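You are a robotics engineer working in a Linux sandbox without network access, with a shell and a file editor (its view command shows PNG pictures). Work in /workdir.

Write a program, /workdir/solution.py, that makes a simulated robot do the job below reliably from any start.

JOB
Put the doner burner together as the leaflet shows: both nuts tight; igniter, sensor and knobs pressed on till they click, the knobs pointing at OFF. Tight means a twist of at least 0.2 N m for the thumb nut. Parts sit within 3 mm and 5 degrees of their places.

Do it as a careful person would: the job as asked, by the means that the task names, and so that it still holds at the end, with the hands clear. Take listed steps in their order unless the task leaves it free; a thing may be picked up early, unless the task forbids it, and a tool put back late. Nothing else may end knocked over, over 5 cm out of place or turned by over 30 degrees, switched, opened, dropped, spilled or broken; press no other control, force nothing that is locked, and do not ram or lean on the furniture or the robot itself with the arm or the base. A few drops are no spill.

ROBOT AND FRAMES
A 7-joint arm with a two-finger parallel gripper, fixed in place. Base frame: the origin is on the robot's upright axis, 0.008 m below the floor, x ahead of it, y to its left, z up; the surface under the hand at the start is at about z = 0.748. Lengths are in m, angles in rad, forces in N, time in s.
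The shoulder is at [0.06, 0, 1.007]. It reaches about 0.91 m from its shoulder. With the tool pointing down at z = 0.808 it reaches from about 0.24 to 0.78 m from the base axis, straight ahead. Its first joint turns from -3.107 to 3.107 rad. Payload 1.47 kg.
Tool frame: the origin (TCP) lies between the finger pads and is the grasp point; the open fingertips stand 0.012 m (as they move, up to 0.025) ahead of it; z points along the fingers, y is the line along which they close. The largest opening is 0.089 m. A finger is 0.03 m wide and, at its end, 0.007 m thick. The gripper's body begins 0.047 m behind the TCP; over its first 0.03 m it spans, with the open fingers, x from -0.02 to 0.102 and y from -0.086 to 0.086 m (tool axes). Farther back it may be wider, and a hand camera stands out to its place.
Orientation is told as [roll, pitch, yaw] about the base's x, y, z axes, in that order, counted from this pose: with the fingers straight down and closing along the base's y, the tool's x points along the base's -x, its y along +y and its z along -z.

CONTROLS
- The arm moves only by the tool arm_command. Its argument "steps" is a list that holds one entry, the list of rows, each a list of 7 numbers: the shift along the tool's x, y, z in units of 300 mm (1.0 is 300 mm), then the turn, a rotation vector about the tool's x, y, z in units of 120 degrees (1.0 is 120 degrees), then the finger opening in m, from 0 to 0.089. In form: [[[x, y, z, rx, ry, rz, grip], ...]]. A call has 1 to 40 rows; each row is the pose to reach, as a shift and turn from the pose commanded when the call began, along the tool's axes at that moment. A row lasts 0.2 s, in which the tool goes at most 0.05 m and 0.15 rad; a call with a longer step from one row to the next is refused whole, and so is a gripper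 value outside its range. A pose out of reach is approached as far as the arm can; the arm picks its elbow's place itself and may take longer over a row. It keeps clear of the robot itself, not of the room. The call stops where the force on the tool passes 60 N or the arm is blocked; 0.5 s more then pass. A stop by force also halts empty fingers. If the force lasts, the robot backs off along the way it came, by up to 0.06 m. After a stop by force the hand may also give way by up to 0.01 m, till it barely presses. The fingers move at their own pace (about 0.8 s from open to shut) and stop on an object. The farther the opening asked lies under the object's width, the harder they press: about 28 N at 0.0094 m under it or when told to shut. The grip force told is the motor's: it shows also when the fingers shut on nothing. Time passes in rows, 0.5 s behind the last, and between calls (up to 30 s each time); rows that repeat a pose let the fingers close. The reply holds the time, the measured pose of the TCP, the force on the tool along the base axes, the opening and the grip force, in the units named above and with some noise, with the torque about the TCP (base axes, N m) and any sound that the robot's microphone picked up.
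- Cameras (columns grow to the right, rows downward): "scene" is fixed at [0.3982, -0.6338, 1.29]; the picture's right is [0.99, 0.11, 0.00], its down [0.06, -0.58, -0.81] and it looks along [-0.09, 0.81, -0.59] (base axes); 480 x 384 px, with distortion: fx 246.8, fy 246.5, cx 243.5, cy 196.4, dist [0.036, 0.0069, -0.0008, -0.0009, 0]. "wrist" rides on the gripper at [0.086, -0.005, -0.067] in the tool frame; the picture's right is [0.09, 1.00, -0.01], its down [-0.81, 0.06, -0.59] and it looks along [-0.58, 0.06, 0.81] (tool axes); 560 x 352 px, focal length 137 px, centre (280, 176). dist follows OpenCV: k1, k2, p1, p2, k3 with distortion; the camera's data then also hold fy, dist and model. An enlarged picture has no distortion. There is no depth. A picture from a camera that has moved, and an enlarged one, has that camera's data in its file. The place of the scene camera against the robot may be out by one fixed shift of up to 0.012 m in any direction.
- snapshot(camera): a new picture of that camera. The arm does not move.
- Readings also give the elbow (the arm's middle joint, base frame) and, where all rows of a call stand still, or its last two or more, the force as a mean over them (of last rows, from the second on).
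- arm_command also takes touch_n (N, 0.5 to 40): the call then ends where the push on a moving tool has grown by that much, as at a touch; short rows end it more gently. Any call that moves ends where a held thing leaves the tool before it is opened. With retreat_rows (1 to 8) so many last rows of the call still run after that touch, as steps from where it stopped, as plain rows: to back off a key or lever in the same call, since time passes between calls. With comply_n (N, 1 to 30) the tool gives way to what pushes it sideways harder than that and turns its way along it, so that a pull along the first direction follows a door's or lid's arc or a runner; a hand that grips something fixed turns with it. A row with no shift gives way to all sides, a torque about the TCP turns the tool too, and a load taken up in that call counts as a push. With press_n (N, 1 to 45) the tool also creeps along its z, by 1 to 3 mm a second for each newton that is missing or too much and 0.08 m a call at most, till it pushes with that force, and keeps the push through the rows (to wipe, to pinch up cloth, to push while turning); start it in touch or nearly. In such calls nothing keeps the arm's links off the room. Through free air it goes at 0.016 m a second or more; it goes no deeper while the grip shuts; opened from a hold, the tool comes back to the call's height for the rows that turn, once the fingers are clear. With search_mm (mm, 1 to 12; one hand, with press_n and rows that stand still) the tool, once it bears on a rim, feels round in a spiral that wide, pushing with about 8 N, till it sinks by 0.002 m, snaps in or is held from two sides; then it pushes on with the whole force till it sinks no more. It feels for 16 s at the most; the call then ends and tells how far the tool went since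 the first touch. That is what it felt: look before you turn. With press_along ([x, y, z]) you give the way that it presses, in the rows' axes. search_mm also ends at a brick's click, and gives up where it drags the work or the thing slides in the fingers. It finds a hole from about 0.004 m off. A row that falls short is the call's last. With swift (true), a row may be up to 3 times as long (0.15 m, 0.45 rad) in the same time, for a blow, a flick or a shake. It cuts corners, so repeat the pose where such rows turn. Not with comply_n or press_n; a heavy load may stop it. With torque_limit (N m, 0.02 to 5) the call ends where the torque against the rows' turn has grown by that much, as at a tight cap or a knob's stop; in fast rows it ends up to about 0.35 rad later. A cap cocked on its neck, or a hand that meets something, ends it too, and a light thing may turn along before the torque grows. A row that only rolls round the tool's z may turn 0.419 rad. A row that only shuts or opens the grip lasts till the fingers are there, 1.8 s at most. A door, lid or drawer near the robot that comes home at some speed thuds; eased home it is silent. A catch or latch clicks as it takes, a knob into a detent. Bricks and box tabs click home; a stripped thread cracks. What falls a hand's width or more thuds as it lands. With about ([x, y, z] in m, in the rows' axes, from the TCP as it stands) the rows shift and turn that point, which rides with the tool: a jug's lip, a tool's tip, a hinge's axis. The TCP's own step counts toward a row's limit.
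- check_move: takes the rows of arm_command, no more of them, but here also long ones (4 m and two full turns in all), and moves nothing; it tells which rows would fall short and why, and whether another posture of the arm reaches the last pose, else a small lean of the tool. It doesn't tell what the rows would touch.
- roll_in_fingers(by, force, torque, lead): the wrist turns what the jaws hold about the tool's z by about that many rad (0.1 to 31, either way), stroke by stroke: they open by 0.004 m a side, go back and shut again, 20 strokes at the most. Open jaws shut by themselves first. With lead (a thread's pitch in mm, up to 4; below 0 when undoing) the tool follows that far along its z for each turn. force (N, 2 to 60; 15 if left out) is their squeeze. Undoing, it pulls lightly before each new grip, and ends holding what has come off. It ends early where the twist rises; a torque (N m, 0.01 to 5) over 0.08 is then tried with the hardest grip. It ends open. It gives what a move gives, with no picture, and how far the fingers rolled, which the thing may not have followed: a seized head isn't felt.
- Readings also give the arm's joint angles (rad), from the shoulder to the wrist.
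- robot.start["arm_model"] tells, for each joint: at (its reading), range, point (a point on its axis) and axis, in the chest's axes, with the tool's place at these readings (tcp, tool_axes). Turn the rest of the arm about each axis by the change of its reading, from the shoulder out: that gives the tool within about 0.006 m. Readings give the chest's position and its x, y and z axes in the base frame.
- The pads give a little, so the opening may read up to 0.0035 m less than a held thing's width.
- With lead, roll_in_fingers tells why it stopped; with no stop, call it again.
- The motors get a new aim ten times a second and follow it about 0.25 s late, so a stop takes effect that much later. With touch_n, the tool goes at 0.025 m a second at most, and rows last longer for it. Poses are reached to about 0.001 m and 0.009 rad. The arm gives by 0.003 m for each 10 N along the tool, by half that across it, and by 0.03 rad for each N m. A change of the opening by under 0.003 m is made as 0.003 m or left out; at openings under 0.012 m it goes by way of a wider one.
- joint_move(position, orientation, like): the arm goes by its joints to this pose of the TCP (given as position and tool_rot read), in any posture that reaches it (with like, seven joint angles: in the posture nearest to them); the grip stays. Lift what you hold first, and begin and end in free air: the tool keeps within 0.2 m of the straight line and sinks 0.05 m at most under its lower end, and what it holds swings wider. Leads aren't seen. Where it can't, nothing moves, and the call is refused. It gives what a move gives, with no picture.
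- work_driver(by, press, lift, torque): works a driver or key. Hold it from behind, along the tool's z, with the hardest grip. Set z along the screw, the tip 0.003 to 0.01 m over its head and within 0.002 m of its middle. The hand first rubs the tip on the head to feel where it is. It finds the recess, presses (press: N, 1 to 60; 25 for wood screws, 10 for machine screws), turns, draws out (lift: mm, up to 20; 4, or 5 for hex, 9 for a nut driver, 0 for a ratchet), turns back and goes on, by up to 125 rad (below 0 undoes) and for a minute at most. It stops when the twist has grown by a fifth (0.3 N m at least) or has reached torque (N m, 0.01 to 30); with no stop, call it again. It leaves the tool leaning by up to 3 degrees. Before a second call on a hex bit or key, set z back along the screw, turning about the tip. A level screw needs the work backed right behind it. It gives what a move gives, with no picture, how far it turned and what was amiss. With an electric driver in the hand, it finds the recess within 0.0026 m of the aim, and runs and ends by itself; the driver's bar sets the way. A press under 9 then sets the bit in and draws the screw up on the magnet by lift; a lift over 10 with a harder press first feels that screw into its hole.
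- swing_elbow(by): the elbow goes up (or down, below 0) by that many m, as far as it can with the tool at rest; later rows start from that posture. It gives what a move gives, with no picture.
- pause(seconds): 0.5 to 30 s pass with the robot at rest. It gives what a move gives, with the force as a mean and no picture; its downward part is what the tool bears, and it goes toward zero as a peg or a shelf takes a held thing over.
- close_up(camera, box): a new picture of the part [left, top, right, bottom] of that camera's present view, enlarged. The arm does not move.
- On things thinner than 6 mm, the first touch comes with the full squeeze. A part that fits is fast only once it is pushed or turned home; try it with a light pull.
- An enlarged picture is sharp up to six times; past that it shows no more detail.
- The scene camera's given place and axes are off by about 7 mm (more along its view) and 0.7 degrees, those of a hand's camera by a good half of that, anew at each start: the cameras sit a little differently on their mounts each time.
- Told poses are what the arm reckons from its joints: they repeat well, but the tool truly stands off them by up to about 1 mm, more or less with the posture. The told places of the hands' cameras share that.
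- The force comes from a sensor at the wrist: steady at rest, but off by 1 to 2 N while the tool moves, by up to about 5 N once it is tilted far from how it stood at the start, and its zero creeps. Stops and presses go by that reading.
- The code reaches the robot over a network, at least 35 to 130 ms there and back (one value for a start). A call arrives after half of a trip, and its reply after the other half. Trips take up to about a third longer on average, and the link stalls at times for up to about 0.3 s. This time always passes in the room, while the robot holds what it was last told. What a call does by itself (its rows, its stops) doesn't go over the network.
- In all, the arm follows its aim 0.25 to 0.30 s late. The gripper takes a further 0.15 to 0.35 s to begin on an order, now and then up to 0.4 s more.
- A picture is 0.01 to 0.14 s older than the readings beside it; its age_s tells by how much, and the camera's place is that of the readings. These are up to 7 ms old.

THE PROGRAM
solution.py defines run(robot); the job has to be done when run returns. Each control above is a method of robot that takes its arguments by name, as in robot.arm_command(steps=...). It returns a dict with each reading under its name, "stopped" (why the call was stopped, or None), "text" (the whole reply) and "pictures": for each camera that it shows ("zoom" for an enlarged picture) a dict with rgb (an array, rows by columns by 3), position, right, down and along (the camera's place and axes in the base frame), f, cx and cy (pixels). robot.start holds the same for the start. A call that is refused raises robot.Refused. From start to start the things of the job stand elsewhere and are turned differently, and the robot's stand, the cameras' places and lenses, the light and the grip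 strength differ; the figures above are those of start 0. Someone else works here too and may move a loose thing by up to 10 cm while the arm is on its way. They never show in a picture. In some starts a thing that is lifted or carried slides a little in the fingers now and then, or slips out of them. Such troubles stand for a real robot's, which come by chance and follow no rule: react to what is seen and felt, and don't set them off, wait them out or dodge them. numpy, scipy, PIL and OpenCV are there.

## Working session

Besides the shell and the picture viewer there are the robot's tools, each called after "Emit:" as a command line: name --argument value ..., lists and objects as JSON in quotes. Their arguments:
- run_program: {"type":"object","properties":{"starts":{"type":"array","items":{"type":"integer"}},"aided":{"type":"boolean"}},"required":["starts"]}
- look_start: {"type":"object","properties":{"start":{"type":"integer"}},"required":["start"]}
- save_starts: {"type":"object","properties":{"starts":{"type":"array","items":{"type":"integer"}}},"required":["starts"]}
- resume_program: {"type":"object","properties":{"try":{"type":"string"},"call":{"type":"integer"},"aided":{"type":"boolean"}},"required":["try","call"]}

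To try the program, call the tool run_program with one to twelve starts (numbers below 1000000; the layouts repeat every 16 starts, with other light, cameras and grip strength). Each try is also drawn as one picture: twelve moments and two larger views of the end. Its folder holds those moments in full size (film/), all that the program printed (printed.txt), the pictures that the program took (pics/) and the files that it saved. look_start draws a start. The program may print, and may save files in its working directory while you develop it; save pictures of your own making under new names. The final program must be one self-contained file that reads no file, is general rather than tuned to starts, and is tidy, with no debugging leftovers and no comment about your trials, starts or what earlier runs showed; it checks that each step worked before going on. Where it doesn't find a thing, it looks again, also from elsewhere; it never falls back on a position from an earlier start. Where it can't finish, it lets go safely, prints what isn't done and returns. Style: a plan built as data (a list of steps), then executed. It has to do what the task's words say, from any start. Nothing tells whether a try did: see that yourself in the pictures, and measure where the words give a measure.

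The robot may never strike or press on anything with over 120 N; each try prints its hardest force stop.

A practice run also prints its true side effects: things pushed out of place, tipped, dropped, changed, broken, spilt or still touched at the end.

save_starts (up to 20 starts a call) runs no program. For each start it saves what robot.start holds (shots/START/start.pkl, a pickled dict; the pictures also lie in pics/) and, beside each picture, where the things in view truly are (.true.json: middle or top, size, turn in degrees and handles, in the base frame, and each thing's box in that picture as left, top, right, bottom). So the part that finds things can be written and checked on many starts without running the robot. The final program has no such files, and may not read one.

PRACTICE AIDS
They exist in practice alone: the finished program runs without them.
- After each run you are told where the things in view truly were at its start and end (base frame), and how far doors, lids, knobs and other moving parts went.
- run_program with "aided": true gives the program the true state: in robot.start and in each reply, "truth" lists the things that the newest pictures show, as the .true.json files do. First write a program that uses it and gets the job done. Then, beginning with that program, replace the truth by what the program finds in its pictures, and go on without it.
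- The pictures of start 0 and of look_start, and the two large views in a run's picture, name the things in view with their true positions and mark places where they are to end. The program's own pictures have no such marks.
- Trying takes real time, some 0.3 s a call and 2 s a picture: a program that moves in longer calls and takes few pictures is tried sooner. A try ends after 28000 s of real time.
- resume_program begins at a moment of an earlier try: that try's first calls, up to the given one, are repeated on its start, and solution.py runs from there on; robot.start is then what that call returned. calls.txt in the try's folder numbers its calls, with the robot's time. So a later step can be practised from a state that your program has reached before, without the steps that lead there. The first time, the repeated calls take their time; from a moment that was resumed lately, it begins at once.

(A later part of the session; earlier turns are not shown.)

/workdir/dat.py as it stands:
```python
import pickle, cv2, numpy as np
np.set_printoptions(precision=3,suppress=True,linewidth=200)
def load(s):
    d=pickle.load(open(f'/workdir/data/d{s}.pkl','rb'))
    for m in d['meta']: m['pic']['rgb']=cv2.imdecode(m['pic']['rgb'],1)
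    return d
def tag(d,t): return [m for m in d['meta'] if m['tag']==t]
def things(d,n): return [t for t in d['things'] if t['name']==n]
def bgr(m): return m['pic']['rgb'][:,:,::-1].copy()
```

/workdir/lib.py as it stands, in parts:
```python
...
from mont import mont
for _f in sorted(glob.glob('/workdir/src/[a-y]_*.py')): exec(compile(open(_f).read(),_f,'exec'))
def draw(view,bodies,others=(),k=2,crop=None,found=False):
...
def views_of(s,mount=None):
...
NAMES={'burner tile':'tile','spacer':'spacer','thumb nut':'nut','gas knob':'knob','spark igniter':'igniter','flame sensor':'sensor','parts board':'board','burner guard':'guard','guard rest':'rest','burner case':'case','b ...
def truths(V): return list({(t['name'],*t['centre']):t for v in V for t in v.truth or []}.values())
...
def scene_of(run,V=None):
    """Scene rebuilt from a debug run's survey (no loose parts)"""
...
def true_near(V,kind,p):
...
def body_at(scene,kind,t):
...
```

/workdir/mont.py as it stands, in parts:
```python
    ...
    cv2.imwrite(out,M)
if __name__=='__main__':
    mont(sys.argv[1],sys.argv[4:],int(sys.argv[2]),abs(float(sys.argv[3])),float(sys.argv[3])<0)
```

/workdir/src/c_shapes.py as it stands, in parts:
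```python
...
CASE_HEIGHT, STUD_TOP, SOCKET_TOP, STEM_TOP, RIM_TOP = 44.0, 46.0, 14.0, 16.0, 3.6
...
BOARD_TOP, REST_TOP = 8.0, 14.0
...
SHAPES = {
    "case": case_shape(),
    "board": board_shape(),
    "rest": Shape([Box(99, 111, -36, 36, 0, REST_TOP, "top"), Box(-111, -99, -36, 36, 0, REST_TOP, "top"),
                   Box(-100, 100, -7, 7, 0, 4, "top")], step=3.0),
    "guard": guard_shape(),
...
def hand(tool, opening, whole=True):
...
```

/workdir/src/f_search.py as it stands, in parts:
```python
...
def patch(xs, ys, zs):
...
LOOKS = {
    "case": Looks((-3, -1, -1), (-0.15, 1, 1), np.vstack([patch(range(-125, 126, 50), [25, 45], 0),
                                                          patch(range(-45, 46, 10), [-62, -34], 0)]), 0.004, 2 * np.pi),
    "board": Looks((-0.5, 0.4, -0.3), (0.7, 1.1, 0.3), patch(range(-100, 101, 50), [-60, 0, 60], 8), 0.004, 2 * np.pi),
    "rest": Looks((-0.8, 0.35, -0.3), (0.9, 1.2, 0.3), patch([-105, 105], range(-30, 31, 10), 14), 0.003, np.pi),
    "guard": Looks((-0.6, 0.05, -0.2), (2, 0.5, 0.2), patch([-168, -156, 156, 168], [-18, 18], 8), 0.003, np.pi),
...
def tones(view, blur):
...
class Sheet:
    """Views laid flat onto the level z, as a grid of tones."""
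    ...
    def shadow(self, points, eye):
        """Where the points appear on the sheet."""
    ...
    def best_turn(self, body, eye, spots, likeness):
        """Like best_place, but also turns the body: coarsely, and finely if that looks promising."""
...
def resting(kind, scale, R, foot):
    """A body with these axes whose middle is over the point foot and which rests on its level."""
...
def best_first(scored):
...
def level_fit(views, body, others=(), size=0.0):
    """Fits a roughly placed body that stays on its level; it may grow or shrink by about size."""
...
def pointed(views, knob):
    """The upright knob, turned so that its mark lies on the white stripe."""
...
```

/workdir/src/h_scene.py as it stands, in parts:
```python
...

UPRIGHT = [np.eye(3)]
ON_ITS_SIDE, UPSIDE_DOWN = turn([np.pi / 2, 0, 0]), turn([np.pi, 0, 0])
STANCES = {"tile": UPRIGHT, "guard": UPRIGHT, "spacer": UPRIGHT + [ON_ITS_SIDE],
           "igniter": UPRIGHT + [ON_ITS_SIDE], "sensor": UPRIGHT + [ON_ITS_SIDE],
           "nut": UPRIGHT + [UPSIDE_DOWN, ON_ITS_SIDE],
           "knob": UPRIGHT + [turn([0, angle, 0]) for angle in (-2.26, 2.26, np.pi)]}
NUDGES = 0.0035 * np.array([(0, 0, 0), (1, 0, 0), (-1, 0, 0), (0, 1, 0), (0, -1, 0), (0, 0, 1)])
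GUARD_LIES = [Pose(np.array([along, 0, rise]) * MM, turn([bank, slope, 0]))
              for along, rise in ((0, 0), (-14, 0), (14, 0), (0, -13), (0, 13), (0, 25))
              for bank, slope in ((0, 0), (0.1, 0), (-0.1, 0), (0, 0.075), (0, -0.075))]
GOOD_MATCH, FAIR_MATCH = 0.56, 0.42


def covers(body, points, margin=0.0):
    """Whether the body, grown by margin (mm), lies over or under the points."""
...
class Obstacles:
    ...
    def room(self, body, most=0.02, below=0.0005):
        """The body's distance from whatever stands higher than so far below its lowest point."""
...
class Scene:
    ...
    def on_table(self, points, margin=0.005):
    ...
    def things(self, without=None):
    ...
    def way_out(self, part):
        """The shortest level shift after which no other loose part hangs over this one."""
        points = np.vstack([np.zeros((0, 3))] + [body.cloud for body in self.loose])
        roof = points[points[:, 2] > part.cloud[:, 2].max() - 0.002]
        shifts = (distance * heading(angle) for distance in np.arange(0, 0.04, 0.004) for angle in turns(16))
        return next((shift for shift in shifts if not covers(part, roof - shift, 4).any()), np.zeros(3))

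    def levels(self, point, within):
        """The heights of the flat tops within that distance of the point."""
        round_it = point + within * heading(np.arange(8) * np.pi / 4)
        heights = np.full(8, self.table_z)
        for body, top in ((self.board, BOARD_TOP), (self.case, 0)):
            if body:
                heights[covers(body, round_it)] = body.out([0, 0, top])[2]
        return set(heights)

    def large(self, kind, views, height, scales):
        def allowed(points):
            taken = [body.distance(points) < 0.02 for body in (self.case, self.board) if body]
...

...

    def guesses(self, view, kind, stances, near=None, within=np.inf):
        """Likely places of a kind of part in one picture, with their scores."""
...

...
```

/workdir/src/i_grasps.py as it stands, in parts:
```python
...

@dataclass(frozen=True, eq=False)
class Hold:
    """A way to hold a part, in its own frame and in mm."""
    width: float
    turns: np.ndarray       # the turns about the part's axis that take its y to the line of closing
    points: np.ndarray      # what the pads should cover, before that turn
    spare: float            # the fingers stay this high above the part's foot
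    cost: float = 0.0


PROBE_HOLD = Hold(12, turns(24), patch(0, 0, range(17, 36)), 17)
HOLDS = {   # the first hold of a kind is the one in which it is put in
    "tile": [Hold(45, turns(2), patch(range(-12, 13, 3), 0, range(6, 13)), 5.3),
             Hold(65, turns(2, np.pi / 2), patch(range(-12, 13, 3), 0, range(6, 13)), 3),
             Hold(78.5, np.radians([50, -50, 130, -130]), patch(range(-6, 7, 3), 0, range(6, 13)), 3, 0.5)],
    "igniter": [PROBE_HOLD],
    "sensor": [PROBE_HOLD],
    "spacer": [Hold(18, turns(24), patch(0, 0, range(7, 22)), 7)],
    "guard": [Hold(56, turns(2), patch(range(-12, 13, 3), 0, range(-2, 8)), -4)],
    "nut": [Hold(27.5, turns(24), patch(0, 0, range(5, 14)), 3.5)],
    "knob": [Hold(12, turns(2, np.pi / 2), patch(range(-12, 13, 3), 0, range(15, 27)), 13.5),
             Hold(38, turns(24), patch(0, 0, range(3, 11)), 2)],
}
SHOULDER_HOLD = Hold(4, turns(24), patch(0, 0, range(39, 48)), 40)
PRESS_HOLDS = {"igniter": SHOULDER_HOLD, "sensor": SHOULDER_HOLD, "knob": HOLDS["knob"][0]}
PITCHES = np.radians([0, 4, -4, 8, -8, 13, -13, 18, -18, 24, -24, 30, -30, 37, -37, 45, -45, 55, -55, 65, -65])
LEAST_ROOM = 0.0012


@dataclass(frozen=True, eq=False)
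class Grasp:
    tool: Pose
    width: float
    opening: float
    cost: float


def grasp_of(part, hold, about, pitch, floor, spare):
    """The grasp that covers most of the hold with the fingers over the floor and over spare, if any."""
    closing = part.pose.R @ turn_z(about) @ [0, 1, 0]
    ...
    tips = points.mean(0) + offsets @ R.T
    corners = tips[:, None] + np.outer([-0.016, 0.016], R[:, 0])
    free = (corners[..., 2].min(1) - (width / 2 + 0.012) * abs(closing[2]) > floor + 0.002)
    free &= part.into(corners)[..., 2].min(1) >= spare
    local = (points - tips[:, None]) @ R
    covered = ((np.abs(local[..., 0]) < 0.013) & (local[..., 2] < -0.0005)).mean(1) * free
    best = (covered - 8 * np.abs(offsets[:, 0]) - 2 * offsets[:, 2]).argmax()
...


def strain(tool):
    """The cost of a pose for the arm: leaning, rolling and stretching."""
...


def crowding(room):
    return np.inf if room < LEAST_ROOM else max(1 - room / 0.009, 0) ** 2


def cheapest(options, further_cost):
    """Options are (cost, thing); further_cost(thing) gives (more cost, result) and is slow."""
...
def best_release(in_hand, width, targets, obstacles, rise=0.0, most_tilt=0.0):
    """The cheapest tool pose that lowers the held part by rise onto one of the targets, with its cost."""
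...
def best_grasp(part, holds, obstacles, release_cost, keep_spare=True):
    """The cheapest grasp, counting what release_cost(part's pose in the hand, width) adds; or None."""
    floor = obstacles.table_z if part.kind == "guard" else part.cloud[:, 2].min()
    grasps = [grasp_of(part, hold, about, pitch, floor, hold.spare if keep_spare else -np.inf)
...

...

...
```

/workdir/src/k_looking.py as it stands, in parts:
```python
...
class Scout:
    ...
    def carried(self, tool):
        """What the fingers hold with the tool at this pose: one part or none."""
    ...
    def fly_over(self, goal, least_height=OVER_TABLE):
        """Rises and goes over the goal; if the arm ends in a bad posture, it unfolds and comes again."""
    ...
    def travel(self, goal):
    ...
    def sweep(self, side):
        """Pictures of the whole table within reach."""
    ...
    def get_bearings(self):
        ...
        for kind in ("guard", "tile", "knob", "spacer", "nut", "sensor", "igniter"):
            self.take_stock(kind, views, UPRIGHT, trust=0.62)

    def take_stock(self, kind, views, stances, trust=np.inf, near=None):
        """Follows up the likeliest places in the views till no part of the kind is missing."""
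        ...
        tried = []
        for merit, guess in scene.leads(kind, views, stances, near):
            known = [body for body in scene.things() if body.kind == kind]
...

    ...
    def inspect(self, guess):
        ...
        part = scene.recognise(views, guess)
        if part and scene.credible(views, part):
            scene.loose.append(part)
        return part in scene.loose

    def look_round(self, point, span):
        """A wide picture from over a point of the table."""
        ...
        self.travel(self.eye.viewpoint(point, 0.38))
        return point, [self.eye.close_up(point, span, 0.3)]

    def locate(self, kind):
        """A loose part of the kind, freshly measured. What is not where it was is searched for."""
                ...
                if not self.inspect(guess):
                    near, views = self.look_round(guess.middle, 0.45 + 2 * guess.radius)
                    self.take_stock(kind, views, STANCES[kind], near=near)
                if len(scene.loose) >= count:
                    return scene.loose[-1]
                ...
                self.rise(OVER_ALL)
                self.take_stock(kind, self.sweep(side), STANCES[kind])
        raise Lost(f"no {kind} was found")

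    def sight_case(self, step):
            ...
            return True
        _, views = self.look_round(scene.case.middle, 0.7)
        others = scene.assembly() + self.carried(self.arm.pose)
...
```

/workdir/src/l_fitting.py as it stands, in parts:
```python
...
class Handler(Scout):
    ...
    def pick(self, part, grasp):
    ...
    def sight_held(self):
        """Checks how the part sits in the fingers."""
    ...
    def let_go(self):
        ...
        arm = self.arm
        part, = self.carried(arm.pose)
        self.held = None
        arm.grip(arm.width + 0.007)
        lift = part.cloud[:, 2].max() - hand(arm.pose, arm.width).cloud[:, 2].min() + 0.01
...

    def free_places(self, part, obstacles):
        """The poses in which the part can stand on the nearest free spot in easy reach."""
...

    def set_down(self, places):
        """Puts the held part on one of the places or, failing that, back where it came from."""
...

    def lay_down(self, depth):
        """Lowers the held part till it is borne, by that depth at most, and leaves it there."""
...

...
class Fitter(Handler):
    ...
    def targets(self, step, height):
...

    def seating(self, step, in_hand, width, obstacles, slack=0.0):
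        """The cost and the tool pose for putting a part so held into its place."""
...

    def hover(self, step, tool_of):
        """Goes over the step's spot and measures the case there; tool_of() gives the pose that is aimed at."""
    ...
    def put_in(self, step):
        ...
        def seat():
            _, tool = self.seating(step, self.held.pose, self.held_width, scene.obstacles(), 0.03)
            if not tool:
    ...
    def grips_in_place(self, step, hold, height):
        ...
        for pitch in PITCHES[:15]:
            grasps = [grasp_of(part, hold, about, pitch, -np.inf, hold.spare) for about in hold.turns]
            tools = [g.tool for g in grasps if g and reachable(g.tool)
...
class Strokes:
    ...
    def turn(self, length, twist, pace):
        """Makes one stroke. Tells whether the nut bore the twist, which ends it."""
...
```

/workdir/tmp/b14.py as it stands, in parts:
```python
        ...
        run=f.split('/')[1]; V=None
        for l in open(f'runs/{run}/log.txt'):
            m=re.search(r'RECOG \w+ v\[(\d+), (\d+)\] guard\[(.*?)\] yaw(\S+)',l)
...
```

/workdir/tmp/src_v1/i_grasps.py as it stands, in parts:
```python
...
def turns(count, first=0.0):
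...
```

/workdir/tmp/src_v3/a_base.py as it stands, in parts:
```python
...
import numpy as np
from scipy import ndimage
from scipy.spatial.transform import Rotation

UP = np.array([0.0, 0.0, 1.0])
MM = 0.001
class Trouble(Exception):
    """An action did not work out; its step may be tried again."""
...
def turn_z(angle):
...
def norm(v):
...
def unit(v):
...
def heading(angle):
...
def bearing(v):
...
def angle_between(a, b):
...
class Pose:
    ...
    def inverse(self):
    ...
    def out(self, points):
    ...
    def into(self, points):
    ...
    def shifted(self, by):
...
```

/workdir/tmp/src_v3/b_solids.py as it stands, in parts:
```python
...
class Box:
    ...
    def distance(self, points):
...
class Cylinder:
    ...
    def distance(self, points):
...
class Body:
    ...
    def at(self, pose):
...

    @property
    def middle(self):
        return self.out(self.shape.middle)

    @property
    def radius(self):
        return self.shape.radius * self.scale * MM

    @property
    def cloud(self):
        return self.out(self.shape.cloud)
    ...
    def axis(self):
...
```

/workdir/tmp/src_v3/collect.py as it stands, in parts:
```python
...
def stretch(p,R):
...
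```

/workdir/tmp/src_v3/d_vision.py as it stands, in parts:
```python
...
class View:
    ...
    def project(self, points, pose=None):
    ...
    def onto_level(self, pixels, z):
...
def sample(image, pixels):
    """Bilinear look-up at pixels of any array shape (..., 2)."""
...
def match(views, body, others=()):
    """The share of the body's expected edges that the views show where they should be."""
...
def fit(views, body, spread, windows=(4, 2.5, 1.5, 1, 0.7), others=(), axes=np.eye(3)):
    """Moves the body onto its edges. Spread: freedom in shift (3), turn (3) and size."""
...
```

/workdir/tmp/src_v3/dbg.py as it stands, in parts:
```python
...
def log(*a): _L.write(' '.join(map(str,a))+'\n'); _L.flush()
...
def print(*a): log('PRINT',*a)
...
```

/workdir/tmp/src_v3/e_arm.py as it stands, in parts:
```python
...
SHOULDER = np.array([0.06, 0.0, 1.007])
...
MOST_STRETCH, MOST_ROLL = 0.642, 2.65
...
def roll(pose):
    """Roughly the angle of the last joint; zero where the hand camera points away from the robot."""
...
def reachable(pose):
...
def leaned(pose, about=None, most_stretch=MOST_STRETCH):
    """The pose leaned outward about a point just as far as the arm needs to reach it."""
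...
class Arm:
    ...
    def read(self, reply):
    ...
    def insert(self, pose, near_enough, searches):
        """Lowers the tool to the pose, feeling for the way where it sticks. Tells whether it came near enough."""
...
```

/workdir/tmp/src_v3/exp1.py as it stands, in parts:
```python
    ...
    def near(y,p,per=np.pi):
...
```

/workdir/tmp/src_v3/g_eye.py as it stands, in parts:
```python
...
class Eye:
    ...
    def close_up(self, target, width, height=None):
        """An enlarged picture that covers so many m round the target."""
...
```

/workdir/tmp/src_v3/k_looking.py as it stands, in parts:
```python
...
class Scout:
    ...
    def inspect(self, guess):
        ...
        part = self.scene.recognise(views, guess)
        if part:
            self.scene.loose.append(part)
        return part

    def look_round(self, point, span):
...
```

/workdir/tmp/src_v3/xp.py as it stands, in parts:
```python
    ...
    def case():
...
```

View /workdir/tmp/o.png

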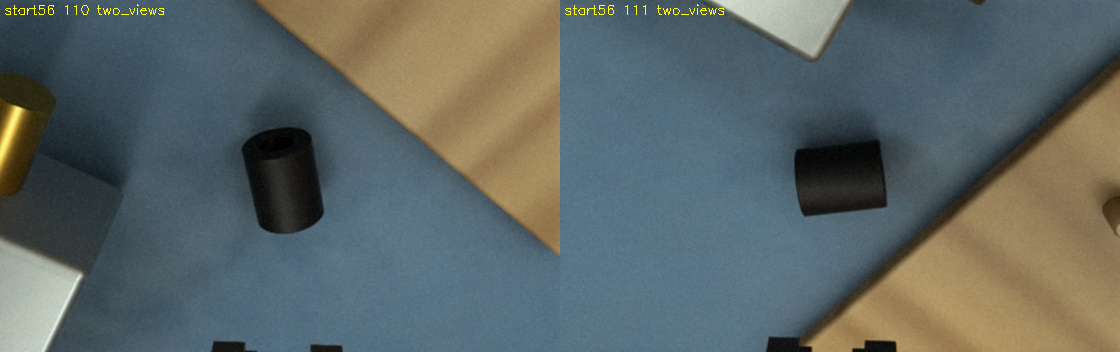

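```bash
cd /workdir
cp -r src tmp/src_v4; python3 - <<'EOF'
def sub(f,a,b):
    s=open(f).read(); assert s.count(a)==1,(f,a,s.count(a)); open(f,'w').write(s.replace(a,b))
def between(f,a,b,new):
    s=open(f).read(); i=s.index(a); j=s.index(b,i) if b else len(s); open(f,'w').write(s[:i]+new+s[j:])
H='src/h_scene.py'
between(H,'UPRIGHT = [np.eye(3)]','NUDGES =','''LAID_OUT, FALLEN, ASKEW = 1, 2, 3   # the scope of a search: so many groups of TILTS are tried
TILTS = {
    "tile": [[0], [50], [17, 33, 70, 90]],
    "igniter": [[0], [90], [20, 40, 55, 72, 108, 125, 150]],
    "sensor": [[0], [90], [20, 40, 55, 72, 108, 125, 150]],
    "spacer": [[0], [90], [22, 45, 68]],
    "nut": [[0], [90, 180], [22, 45, 68, 112, 135, 158]],
    "knob": [[0], [130, 180], [22, 45, 70, 95, 155]],
}
TOPS = {"board": BOARD_TOP, "case": 0, "tile": 13, "guard": 7}
''')
sub(H,'GOOD_MATCH, FAIR_MATCH = 0.56, 0.42\n','''SURE_MATCH, GOOD_MATCH, FAIR_MATCH = 0.76, 0.56, 0.42


def stances(kind, scope):
    spins = turns(8)[:4] if LOOKS[kind].period else [0]
    return [turn([np.radians(tilt), 0, 0]) @ turn_z(spin)
            for tilt in np.concatenate(TILTS[kind][:scope]) for spin in (spins if tilt % 180 else [0])]
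''')
between(H,'    def levels(','    def large(','''    def levels(self, point, within, scope=FALLEN):
        """The heights of the flat tops within that distance of the point on which a part may lie."""
        round_it = point + within * heading(turns(8))
        bearers = [body for body in self.things() if body.kind in TOPS and (scope > LAID_OUT or body is self.board)]
        heights = [body.out([0, 0, TOPS[body.kind]])[2] for body in bearers if covers(body, round_it).any()]
        if not any(covers(body, round_it).all() for body in (self.board, self.case) if body):
            heights.append(self.table_z)
        return set(np.round(heights, 4))

''')
between(H,'    def guesses(',None,'''    def guesses(self, view, kind, scope, near=None, within=np.inf):
        """Likely places of a kind of part in one picture, with their scores, the best first."""
        looks, eye = LOOKS[kind], view.pose.p
        sheet = Sheet([view], self.table_z + 0.012 if near is None else near[2], looks.cell)
        likeness = sheet.likeness(looks, self.table_tone)
        spots = np.flatnonzero(ndimage.uniform_filter(likeness, int(0.7 * SHAPES[kind].width * MM / looks.cell)) > 0.55)
        points = sheet.points.reshape(-1, 3)
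        spots = spots[self.on_table(points[spots])]
        if near is not None:
            spots = spots[norm(points[spots] - near) < within]
        for twin in (body for body in self.things() if body.kind == kind):
            spots = spots[norm(points[spots] - sheet.shadow(twin.middle, eye)) > 0.008]
        groups = np.floor(points[spots, :2] / (30 * looks.cell)) @ [1, 1000]
        found = []
        for group in np.unique(groups):
            some = spots[groups == group]
            foot = points[some].mean(0)
            for level, R in product(self.levels(foot, 0.03, scope), stances(kind, scope)):
                body = resting(kind, self.scale, R, view.onto_level(view.project(foot), level))
                score, body = sheet.best_turn(body, eye, some, likeness)
                if score > 0.25 and level in self.levels(body.middle, 0.012, scope):
                    found.append((score, body))
        return best_first(found)

    def leads(self, kind, views, scope):
        """Roughly fitted parts that the views may show, with their merits, the likeliest first."""
        if kind == "guard":
            found = [(1.0, self.large(kind, views, height * MM, [self.scale]), views)
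                     for height in (REST_TOP, CASE_HEIGHT + STEM_TOP)[:scope]]
        else:
            found = [(*guess, [view]) for view in views for guess in self.guesses(view, kind, scope)]
        others = [body for body in self.things() if body.kind in ("case", kind)]
        fits = [(score, level_fit(shown_in, guess, others), shown_in)
                for score, guess, shown_in in best_first(found)[:25 * scope] if guess]
        return best_first((score * match(shown_in, part, others), part) for score, part, shown_in in fits)

    def credible(self, views, part):
        """Whether a part has the colour of its kind and is not a piece of something else."""
        looks = LOOKS[part.kind]
        swatches = part.out(looks.swatches)
        tone = [np.median(sample(tones(view, 1), view.project(swatches)), 0) for view in views]
        buried = np.any([body.distance(swatches) < 0 for body in self.things()], 0)
        return looks.likeness(tone - self.table_tone).max() > 0.1 and buried.mean() < 0.4

    def recognise(self, views, guess, least_match=GOOD_MATCH):
        """The part that close views show about where it is guessed to be; None if they show none."""
        kind, others = guess.kind, [body for body in self.things() if body is not self.board]
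        freedom = [0.01, 0.01, 0.01, 0.3, 0.3, 0.2 * (LOOKS[kind].period > 0), 0]

        def tipped(body, windows=(5, 4, 3, 3, 2, 2, 1.5, 1, 1)):
            return fit(views, body, freedom, windows, others, body.pose.R)

        def ranked(bodies):
            if kind == "knob":
                bodies = [level_fit(views, pointed(views, b), others) if b.axis[2] > 0.6 else b for b in bodies]
            return best_first((match(views, body, others), body) for body in bodies)

        def best(scored):
            return next((pair for pair in best_first(scored)[:12] if self.credible(views, pair[1])), (0.0, None))

        starts = [guess.at(guess.pose.shifted(shift)) for shift in NUDGES]
        if kind == "guard":
            starts += [guess.at(guess.pose * lie) for lie in GUARD_LIES]
        else:
            starts += [body for _, body in self.guesses(views[-1], kind, LAID_OUT, guess.middle, 0.03)[:2]]
        flat = ranked([level_fit(views, body, others) for body in starts])
        found = ranked([fitted for _, body in flat[:4] for fitted in (tipped(body), tipped(body, (2, 1.5, 1, 1)))])
        found += [(score + 0.05 * (kind != "guard" and body.axis[2] > 0.9999), body) for score, body in flat]
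        if kind != "guard" and best(found)[0] < SURE_MATCH:
            found += ranked([tipped(body.at(body.pose.shifted(nearer * unit(view.pose.p - body.middle))))
                             for view in views for _, body in self.guesses(view, kind, ASKEW, guess.middle, 0.05)[:8]
                             for nearer in (-0.005, 0.003, 0.011)])
        score, part = best(found)
        return part if score > least_match else None
''')
K='src/k_looking.py'
sub(K,'self.take_stock(kind, views, UPRIGHT, trust=0.62)','self.take_stock(kind, views, LAID_OUT, trust=0.62)')
sub(K,'def take_stock(self, kind, views, stances, trust=np.inf, near=None):','def take_stock(self, kind, views, scope=FALLEN, trust=np.inf):')
sub(K,'scene.leads(kind, views, stances, near)','scene.leads(kind, views, scope)')
sub(K,'''        if part and scene.credible(views, part):
            scene.loose.append(part)
        return part in scene.loose
''','''        if part:
            scene.loose.append(part)
        return bool(part)
''')
sub(K,'''        return point, [self.eye.close_up(point, span, 0.3)]''','''        return [self.eye.close_up(point, span, 0.3)]''')
sub(K,'''                    near, views = self.look_round(guess.middle, 0.45 + 2 * guess.radius)
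                    self.take_stock(kind, views, STANCES[kind], near=near)
''','''                    self.take_stock(kind, self.look_round(guess.middle, 0.45 + 2 * guess.radius))
''')
sub(K,'self.take_stock(kind, self.sweep(side), STANCES[kind])','self.take_stock(kind, self.sweep(side))')
sub(K,'_, views = self.look_round(scene.case.middle, 0.7)','views = self.look_round(scene.case.middle, 0.7)')
EOF
sed -n '/^def best_release/,$p' src/i_grasps.py | head -5; cat tmp/b6.py | head -30
```

```text
def best_release(in_hand, width, targets, obstacles, rise=0.0, most_tilt=0.0):
    """The cheapest tool pose that lowers the held part by rise onto one of the targets, with its cost."""
    options = []
    for target in targets:
        wanted = (target * in_hand.inverse()).shifted(UP * rise)
import os; os.environ['OMP_NUM_THREADS']='1'; os.environ['OPENBLAS_NUM_THREADS']='1'
import sys; sys.path.insert(0,'/workdir')
from lib import *
cv2.setNumThreads(1)
np.set_printoptions(precision=1,suppress=True,linewidth=200)
S={}; rng=np.random.default_rng(0); only=os.environ.get('K')
for run in sys.argv[1:]:
    run=run.split('/')[-1]; V=views_of(run); scene=scene_of(run,V)
    for fn in('inspect','check'):
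      for ns,kind,p in logged(run,fn):
        if only and kind not in only: continue
        vs=[V[n] for n in ns]; t=true_near(vs,kind,p)
        if not t or norm(t['centre']-p)>0.02: continue
        b=body_at(scene,kind,t)
        scene.loose=[body_at(scene,NAMES[u['name']],u) for u in truths(vs) if NAMES[u['name']] in HOLDS and norm(np.subtract(u['centre'],t['centre']))>0.003]
        g=b.at(b.pose.turned(UP*(rng.uniform(-3,3) if kind=='knob' else rng.normal()*0.002/b.radius)).shifted(rng.normal(size=3)*[.002,.002,.0005]))
        t0=time.time(); r=scene.recognise(vs,g); dt=time.time()-t0
        if r is None: print(run,fn,ns,kind,'NONE'); continue
        per=LOOKS[kind].period; e=(t['centre']-r.middle)*1000; m=match(vs,r,[x for x in scene.things() if x is not scene.board])
        dy=np.degrees(wrap((bearing(r.pose.R[:,0])-np.radians(t['yaw']))*2*np.pi/per)*per/2/np.pi) if per else 0
        tl=np.degrees(angle_between(r.axis,UP)); S.setdefault((kind,fn),[]).append([*e,dy,tl-t['tilt'],m*100,dt])
        if norm(e)>2.6 or abs(dy)>2 or abs(tl-t['tilt'])>2.5: print(run,fn,ns,kind,'%.2f'%m,e,'dyaw%.1f tilt%.1f'%(dy,tl),t['tilt'])
for k,T in sorted(S.items()): T=np.array(T); print(k,len(T),'mean',T.mean(0),'sd',T.std(0)[:5],'min score',T[:,5].min().round())
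```

```bash
cd /workdir && cat > tmp/ed.py <<'EOF'
def sub(f,a,b):
    s=open(f).read(); assert s.count(a)==1,(f,a,s.count(a)); open(f,'w').write(s.replace(a,b))
def between(f,a,b,new):
    s=open(f).read(); i=s.index(a); j=s.index(b,i) if b else len(s); open(f,'w').write(s[:i]+new+s[j:])
A,B,C,D,E,F,G,H,I,J,K,L,M=sorted(__import__('glob').glob('/workdir/src/[a-y]_*.py'))
EOF
python3 - <<'EOF'
exec(open('/workdir/tmp/ed.py').read())
between(I,'@dataclass(frozen=True, eq=False)\nclass Hold','LEAST_ROOM =','''@dataclass(frozen=True, eq=False)
class Hold:
    """A way to hold a part, in its own frame and in mm."""
    width: float
    turns: np.ndarray       # the turns about the part's axis that take its y to the line of closing
    points: np.ndarray      # what the pads should cover, before that turn
    spare: float = -np.inf  # the fingers stay this high above the part's foot; without it the part cannot be put in
    cost: float = 0.0


def round_hold(width, low, high, *rest):
    return Hold(width, turns(24), patch(0, 0, range(low, high)), *rest)


def side(low, high, half=12):
    return patch(range(-half, half + 1, 3), 0, range(low, high))


PROBE_HOLDS = [round_hold(12, 17, 36, 17), round_hold(12, 26, 35, 3, 0.3), round_hold(12, 14, 34)]
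HOLDS = {
    "tile": [Hold(45, turns(2), side(6, 13), 5.3), Hold(45, turns(2), side(3, 12)),
             Hold(65, turns(2, np.pi / 2), side(3, 12)),
             Hold(78.5, np.radians([50, -50, 130, -130]), side(3, 12, 6), cost=0.5)],
    "igniter": PROBE_HOLDS,
    "sensor": PROBE_HOLDS,
    "spacer": [round_hold(18, 7, 22, 7), round_hold(18, 12, 22, 1, 0.3), round_hold(18, 8, 22)],
    "guard": [Hold(56, turns(2), side(-2, 8), -4)],
    "nut": [round_hold(27.5, 5, 14, 3.5), round_hold(27.5, 5, 13)],
    "knob": [Hold(12, turns(2, np.pi / 2), side(15, 27), 13.5), round_hold(38, 3, 11)],
}
SHOULDER_HOLD = round_hold(4, 39, 48, 40)
PRESS_HOLDS = {"igniter": SHOULDER_HOLD, "sensor": SHOULDER_HOLD, "knob": HOLDS["knob"][0]}
PITCHES = np.radians([0, 4, -4, 8, -8, 13, -13, 18, -18, 24, -24, 30, -30, 37, -37, 45, -45, 54, -54])
SET_TILTS = {   # the tilts at which a part may be let go; from the small ones it falls upright
    "tile": [0, 30], "igniter": [0, 90], "sensor": [0, 90], "spacer": [0, 20, 90], "guard": [],
    "nut": [0, 30, 90, 180], "knob": [0, 20, 40, 90, 130, 180]}
MOST_LEAN = 1.0
''')
sub(I,'''def grasp_of(part, hold, about, pitch, floor, spare):
    """The grasp that covers most of the hold with the fingers over the floor and over spare, if any."""''','''def grasp_of(part, hold, about, pitch, floor):
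    """The grasp that covers most of the hold with the fingers over the floor, if there is any."""''')
sub(I,'''    corners = tips[:, None] + np.outer([-0.016, 0.016], R[:, 0])
    free = (corners[..., 2].min(1) - (width / 2 + 0.012) * abs(closing[2]) > floor + 0.002)
    free &= part.into(corners)[..., 2].min(1) >= spare
''','''    corners = tips[:, None] + np.outer([-0.016, 0.016], R[:, 0])
    free = corners[..., 2].min(1) - (width / 2 + 0.012) * abs(closing[2]) > floor
    free &= part.into(corners)[..., 2].min(1) >= hold.spare
''')
sub(I,'(np.abs(local[..., 0]) < 0.013)','(np.abs(local[..., 0]) < 0.0135)')
between(I,'def strain(','def crowding','''def lean_of(tool):
    return angle_between(-UP, tool.R[:, 2])


def strain(tool):
    """The cost of a pose for the arm: leaning, rolling and stretching."""
    lean = lean_of(tool)
    if lean > MOST_LEAN or not reachable(tool):
        return np.inf
    return lean + 2 * max(lean - 0.6, 0) ** 2 + 0.02 * roll(tool) ** 2 + 4 * max(stretch(tool) - 0.63, 0)


''')
between(I,'def best_release(',None,'''def least_crowded(options, width, obstacles, slack=0.0):
    """Of (cost, tool pose) options the cheapest in which the fingers can let go, with its cost."""
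    return cheapest(options, lambda tool: (crowding(obstacles.room(hand(tool, width + 0.005)) + slack), tool))


def seatings(held, targets, rise, most_tilt):
    """The tool poses, with their costs, that lower the held part by rise onto one of the targets."""
    for target in targets:
        wanted = (target * held.pose.inverse()).shifted(UP * rise)
        if stretch(wanted) < MOST_STRETCH + 0.3 * most_tilt:
            tool = leaned(wanted, target.p + UP * rise)
            tilt = angle_between(tool.R[:, 2], wanted.R[:, 2])
            if tilt <= most_tilt + 1e-6:
                yield strain(tool) + 5 * tilt, tool.shifted(-UP * rise)


def handy(part):
    """Whether the part lies turned so that the wrist can take it on from there."""
    away = heading(bearing(part.middle - SHOULDER))
    if part.axis[2] < 0.7:
        return part.axis @ away < 0.2
    return part.kind != "knob" or part.pose.R[:, 1] @ away > -0.3


def landings(held, width, spot):
    """The tool poses, with their costs, that set the held part down on the spot; upright is best."""
    for tilt in {sign * np.radians(angle) for angle in SET_TILTS[held.kind] for sign in (1, -1)}:
        part = resting(held.kind, held.scale, turn(tilt * held.pose.R[1]), spot)
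        tool = part.pose * held.pose.inverse()
        fall = max(spot[2] + MM - hand(tool, width).bottom, 0)
        if lean_of(tool) < MOST_LEAN and fall < 0.012:
            for yaw in np.outer(turns(12), UP):
                if handy(part.at(part.pose.turned(yaw, spot))):
                    turned = tool.turned(yaw, spot).shifted(fall * UP)
                    yield strain(turned) + abs(tilt) + 1.5 * tilt ** 2 + 40 * fall, turned


def best_grasp(part, holds, obstacles, release_cost, most_slant=np.pi):
    """The cheapest grasp, counting what release_cost(the part in the tool's frame, width) adds; or None."""
    floor = obstacles.table_z if part.kind == "guard" else max(part.bottom, obstacles.table_z)
    grasps = [grasp_of(part, hold, about, pitch, floor + 0.002 * (part.axis[2] > 0.7))
              for hold in holds for about in hold.turns for pitch in PITCHES]

    def slant(grasp):
        return angle_between(-part.axis, grasp.tool.R[:, 2])

    def further_cost(grasp):
        cost, play = min((crowding(obstacles.room(hand(grasp.tool, grasp.width + play))) + extra, play)
                         for play, extra in ((0.014, 0), (0.009, 0.1), (0.005, 0.4)))
        if np.isfinite(cost):
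            cost += release_cost(part.at(grasp.tool.inverse() * part.pose), grasp.width) - slant(grasp)
        return cost, replace(grasp, opening=grasp.width + play)

    options = [(g.cost + strain(g.tool) + slant(g), g) for g in grasps if g and slant(g) < most_slant]
    return cheapest(options, further_cost)[1]
''')
sub(B,'''    @property
    def axis(self):''','''    @property
    def bottom(self):
        return self.cloud[:, 2].min()

    @property
    def top(self):
        return self.cloud[:, 2].max()

    @property
    def axis(self):''')
sub(A,'from scipy import ndimage\n','from scipy import ndimage\nfrom scipy.spatial import KDTree\n')
sub(H,'    def levels(','''    def free_spot(self, part):
        """The nearest spot in easy reach with room for the part and for a leaning hand."""
        spots = self.sheet.points[::5, ::5].reshape(-1, 3)
        spots = spots[(np.abs(norm((spots - SHOULDER)[:, :2]) - 0.47) < 0.09) & self.on_table(spots, 0.08)]
        points = self.obstacles(part).points
        gaps = [KDTree(points[points[:, 2] > self.table_z + height, :2]).query(spots[:, :2])[0] - wanted
                for height, wanted in ((0, part.radius + 0.035), (0.025, 0.12))]
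        return spots[(norm(spots - part.middle) - [30, 10] @ np.minimum(gaps, 0)).argmin()]

    def levels(''')
between(L,'    def free_places(','    def lay_down(','''    def set_down(self, spot):
        """Puts the held part on the spot or, failing that, back where it came from."""
        obstacles = self.scene.obstacles()

        def landing():
            _, tool = least_crowded(landings(self.held, self.held_width, spot), self.held_width, obstacles)
            return tool or leaned(self.taken_from * self.held.pose.inverse())

        self.fly_over(landing())
        self.sight_held()
        self.travel(landing().shifted(0.015 * UP))
        self.lay_down(0.018)

''')
sub(L,'''            part, = self.carried(arm.pose)
            self.set_down([] if part.kind == "guard" else self.free_places(part, scene.obstacles()))
''','''            self.set_down(scene.free_spot(*self.carried(arm.pose)))
''')
between(L,'    def seating(','    def hover(','''    def seating(self, step, held, width, obstacles, strict=True):
        """The cost and the tool pose for putting a part so held into its place."""
        rise = (step.mouth - step.rest + 6) * MM
        more_tilt, slack = (0, 0) if strict else (0.03, 0.002)
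        most_tilt = 0.11 * (step.kind in ("tile", "guard")) + more_tilt
        return least_crowded(seatings(held, self.targets(step, step.rest), rise, most_tilt), width, obstacles, slack)

    def fetch(self, step):
        """Takes the step's part in a hold in which it fits, shifting or righting it first if there is none."""
        holds = HOLDS[step.kind]
        for _ in range(5):
            part = self.locate(step.kind)
            obstacles, spot = self.scene.obstacles(part), self.scene.free_spot(part)
            grasp = best_grasp(part, [hold for hold in holds if np.isfinite(hold.spare)], obstacles,
                               lambda held, width: self.seating(step, held, width, obstacles)[0],
                               0.55 if step.kind == "tile" else MOST_LEAN)
            if grasp:
                return self.pick(part, grasp)
            grasp = best_grasp(part, holds, obstacles,
                               lambda held, width: least_crowded(landings(held, width, spot), width, obstacles)[0])
            if not grasp:
                raise Trouble(f"the fingers find no way to the {step.kind}")
            self.pick(part, grasp)
            self.set_down(spot)
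        raise Trouble(f"the {step.kind} cannot be held so that it fits")

''')
sub(L,'self.seating(step, self.held.pose, self.held_width, scene.obstacles(), 0.03)','self.seating(step, self.held, self.held_width, scene.obstacles(), strict=False)')
sub(L,'grasp_of(part, hold, about, pitch, -np.inf, hold.spare)','grasp_of(part, hold, about, pitch, -np.inf)')
import re
for f in (H,I,K,L):
    s=open(f).read(); s=s.replace('.cloud[:, 2].min()','.bottom').replace('.cloud[:, 2].max()','.top'); open(f,'w').write(s)
EOF
cat > tmp/b17.py <<'EOF'
"""replay RECOG lines with the current recognise; scene from truth"""
import os; os.environ['OMP_NUM_THREADS']='1'; os.environ['OPENBLAS_NUM_THREADS']='1'
import sys,re; sys.path.insert(0,'/workdir')
from lib import *
from multiprocessing import Pool
cv2.setNumThreads(1)
np.set_printoptions(precision=1,suppress=True,linewidth=200)
only=os.environ.get('K'); hard=os.environ.get('HARD')
def setup(scene,vs,kind,p):
    t=true_near(vs,kind,p); T={(u['name'],*np.round(u['centre'],2)):u for u in truths(vs)}.values()
    if t and norm(t['centre']-p)>0.07: t=None
    scene.loose=[body_at(scene,NAMES[u['name']],u) for u in T if NAMES[u['name']] in HOLDS and (not t or norm(np.subtract(u['centre'],t['centre']))>0.005)]
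    c=true_near(vs,'case',p)
    if c: scene.case=scene.case.at(scene.case.pose.shifted((c['centre']-scene.case.middle)*[1,1,0]))
    return t
def one(run):
    V=views_of(run); scene=scene_of(run,V); out=[]; S=[]
    for l in open(f'runs/{run}/log.txt'):
        m=re.search(r'RECOG \w+ v\[(\d+), (\d+)\] (\w+)\[(.*?)\] yaw(\S+) tilt\S+ -> (\S+)',l)
        if not m or only and m[3] not in only: continue
        vs=[V[int(m[1])],V[int(m[2])]]; kind=m[3]; p=np.array(m[4].split(),float)
        t=setup(scene,vs,kind,p); g=body_at(scene,kind,dict(centre=p,yaw=float(m[5])))
        easy=t and t['tilt']<3 and norm(t['centre']-p)<0.006
        if hard and easy: continue
        t0=time.time(); r=scene.recognise(vs,g,0.3); dt=time.time()-t0
        sc=r and match(vs,r,[x for x in scene.things() if x is not scene.board])
        if not t or not r: out.append(f"{run} {m[1]} {kind} true {t and (t['centre']-p)*1000} tilt {t and t['tilt']} found {sc or 0:.2f} {dt:.0f}s"); continue
        e=(t['centre']-r.middle)*1000; tl=np.degrees(angle_between(r.axis,UP))
        if easy: S.append((kind,sc*100,dt))
        if not easy or norm(e)>3 or abs(tl-t['tilt'])>2.5 or sc<0.7: out.append(f"{run} {m[1]} {kind} {sc:.2f} e{e} tilt {tl:.0f}/{t['tilt']} off {norm(t['centre']-p)*1000:.0f} {dt:.0f}s")
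    return out,S
if __name__=='__main__':
  R={}
  with Pool(2) as p:
    for out,S in p.imap(one,[a.split('/')[-1] for a in sys.argv[1:]]):
        if out: print('\n'.join(out),flush=True)
        for k,*x in S: R.setdefault(k,[]).append(x)
  for k,v in R.items(): print(k,len(v),np.min(v,0),np.median(v,0),np.max(v,0))
EOF
time python3 tmp/b17.py runs/024_start{12,49,56,53}
```

```text
024_start12 29 guard 0.65 e[ 0.1 -0.9 -0.6] tilt 4/4 off 1 4s
024_start12 60 tile 0.85 e[-0.8 -0.7 -0.3] tilt 8/8 off 15 8s
024_start12 114 guard 0.69 e[ 0.4 -0.2 -0.8] tilt 4/4 off 1 4s
024_start12 119 guard 0.70 e[-0.1  0.5 -2.1] tilt 0/0 off 1 4s
024_start12 131 nut 0.84 e[ 0.1  0.4 -0.4] tilt 0/0 off 8 1s
024_start12 143 nut 0.85 e[-0.7  0.2 -1.1] tilt 1/0 off 8 1s
024_start49 35 tile 0.78 e[ 3.7 -1.4  1.7] tilt 0/0 off 3 1s
024_start49 62 tile true None tilt None found 0.00 1s
024_start49 68 tile 0.93 e[0.5 0.8 0.6] tilt 0/0 off 22 1s
024_start49 71 tile 0.73 e[0.4 1.9 1.6] tilt 3/0 off 5 5s
024_start56 29 tile 0.72 e[-0.2 -0.4 -3. ] tilt 2/0 off 2 4s
024_start56 35 igniter 0.67 e[-0.   0.9 -0.3] tilt 0/0 off 2 4s
024_start56 65 tile 0.68 e[-0.5 -0.8 -3. ] tilt 0/0 off 3 4s
024_start56 73 igniter 0.68 e[ 0.2  1.2 -0.2] tilt 0/0 off 1 4s
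024_start56 102 spacer true None tilt None found 0.49 3s
024_start56 104 spacer 0.83 e[ 0.   0.6 -0.6] tilt 89/90 off 1 3s
024_start56 106 spacer 0.87 e[ 0.3  0.5 -0.5] tilt 90/90 off 1 3s
024_start56 108 spacer 0.86 e[ 0.2  0.6 -0.5] tilt 90/90 off 1 3s
024_start56 110 spacer 0.88 e[-0.   0.8 -0.8] tilt 90/90 off 1 3s
024_start53 115 guard 0.70 e[1.5 0.4 1.7] tilt 0/0 off 2 4s
024_start53 127 nut 0.87 e[0.7 0.9 0.5] tilt 0/0 off 6 1s
024_start53 133 nut true None tilt None found 0.35 5s
024_start53 145 nut 0.88 e[1.2 1.1 0.1] tilt 0/0 off 6 1s
tile 42 [68.2  0.5] [86.7  0.6] [93.6  5. ]
knob 16 [82.8  1.1] [87.9  1.4] [94.9  1.6]
sensor 12 [73.6  0.5] [80.2  0.6] [89.5  0.7]
igniter 12 [66.7  0.5] [77.5  0.6] [88.8  8.3]
spacer 15 [81.8  0.5] [92.3  0.5] [94.   0.6]
guard 6 [69.6  3.5] [77.5  3.7] [88.2  3.8]
nut 15 [82.7  0.5] [87.1  0.6] [89.5  0.6]
real	2m2.539s
user	3m44.695s
sys	0m15.081s
```

```bash
cd /workdir && cat > tmp/ov.py <<'EOF'
"""ov.py run:n ... overlay of recognise's result on the view pair starting at n"""
import sys; sys.path.insert(0,'/workdir/tmp')
from b17 import *
rows=[]
for a in sys.argv[1:]:
    run,n=a.split(':'); n=int(n); V=views_of(run); scene=scene_of(run,V)
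    m=[re.search(r'RECOG \w+ v\[%d, (\d+)\] (\w+)\[(.*?)\] yaw(\S+)'%n,l) for l in open(f'runs/{run}/log.txt')]; m=next(x for x in m if x)
    vs=[V[n],V[int(m[1])]]; kind=m[2]; p=np.array(m[3].split(),float); t=setup(scene,vs,kind,p); g=body_at(scene,kind,dict(centre=p,yaw=float(m[4])))
    r=scene.recognise(vs,g,0.1); print(a,t,r and (r.middle*1000,match(vs,r)),'table',scene.table_z)
    rows.append(np.hstack([sq(draw(v,[r or g],k=2,crop=2.6*g.radius+0.02),380) for v in vs]))
if len(rows)%2: rows.append(rows[0]*0)
cv2.imwrite('tmp/o.png',np.vstack([np.hstack(rows[i:i+2]) for i in range(0,len(rows),2)]))
EOF
sed -i "s/norm(t\['centre'\]-p)>0.07/norm(t['centre']-p)>0.09/" tmp/b17.py; python3 tmp/ov.py 024_start49:71 024_start56:65 024_start56:102 024_start49:35
```

```text
024_start49:71 {'name': 'burner tile', 'centre': [0.491, 0.506, 0.743], 'size': [0.061, 0.042, 0.012], 'yaw': -106.0, 'tilt': 0, 'foot_top_z': [0.737, 0.749]} (array([490.6, 504.1, 741.4]), np.float64(0.7269007749239524)) table 0.7355912238658572
024_start56:65 {'name': 'burner tile', 'centre': [0.467, 0.629, 0.755], 'size': [0.063, 0.043, 0.013], 'yaw': 122.0, 'tilt': 0, 'foot_top_z': [0.749, 0.762]} (array([467.5, 629.8, 758. ]), np.float64(0.681873567024853)) table 0.7498082182749787
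024_start56:102 {'name': 'spacer', 'centre': [0.677, -0.014, 0.757], 'size': [0.017, 0.017, 0.021], 'yaw': -125.0, 'tilt': 90, 'foot_top_z': [0.746, 0.768]} (array([677.2, -14.2, 758.4]), np.float64(0.8458499826137601)) table 0.7498082182749787
024_start49:35 {'name': 'burner tile', 'centre': [0.461, 0.592, 0.743], 'size': [0.061, 0.042, 0.012], 'yaw': -130.0, 'tilt': 0, 'foot_top_z': [0.737, 0.749]} (array([457.3, 593.4, 741.3]), np.float64(0.7843601121100694)) table 0.7355912238658572
```

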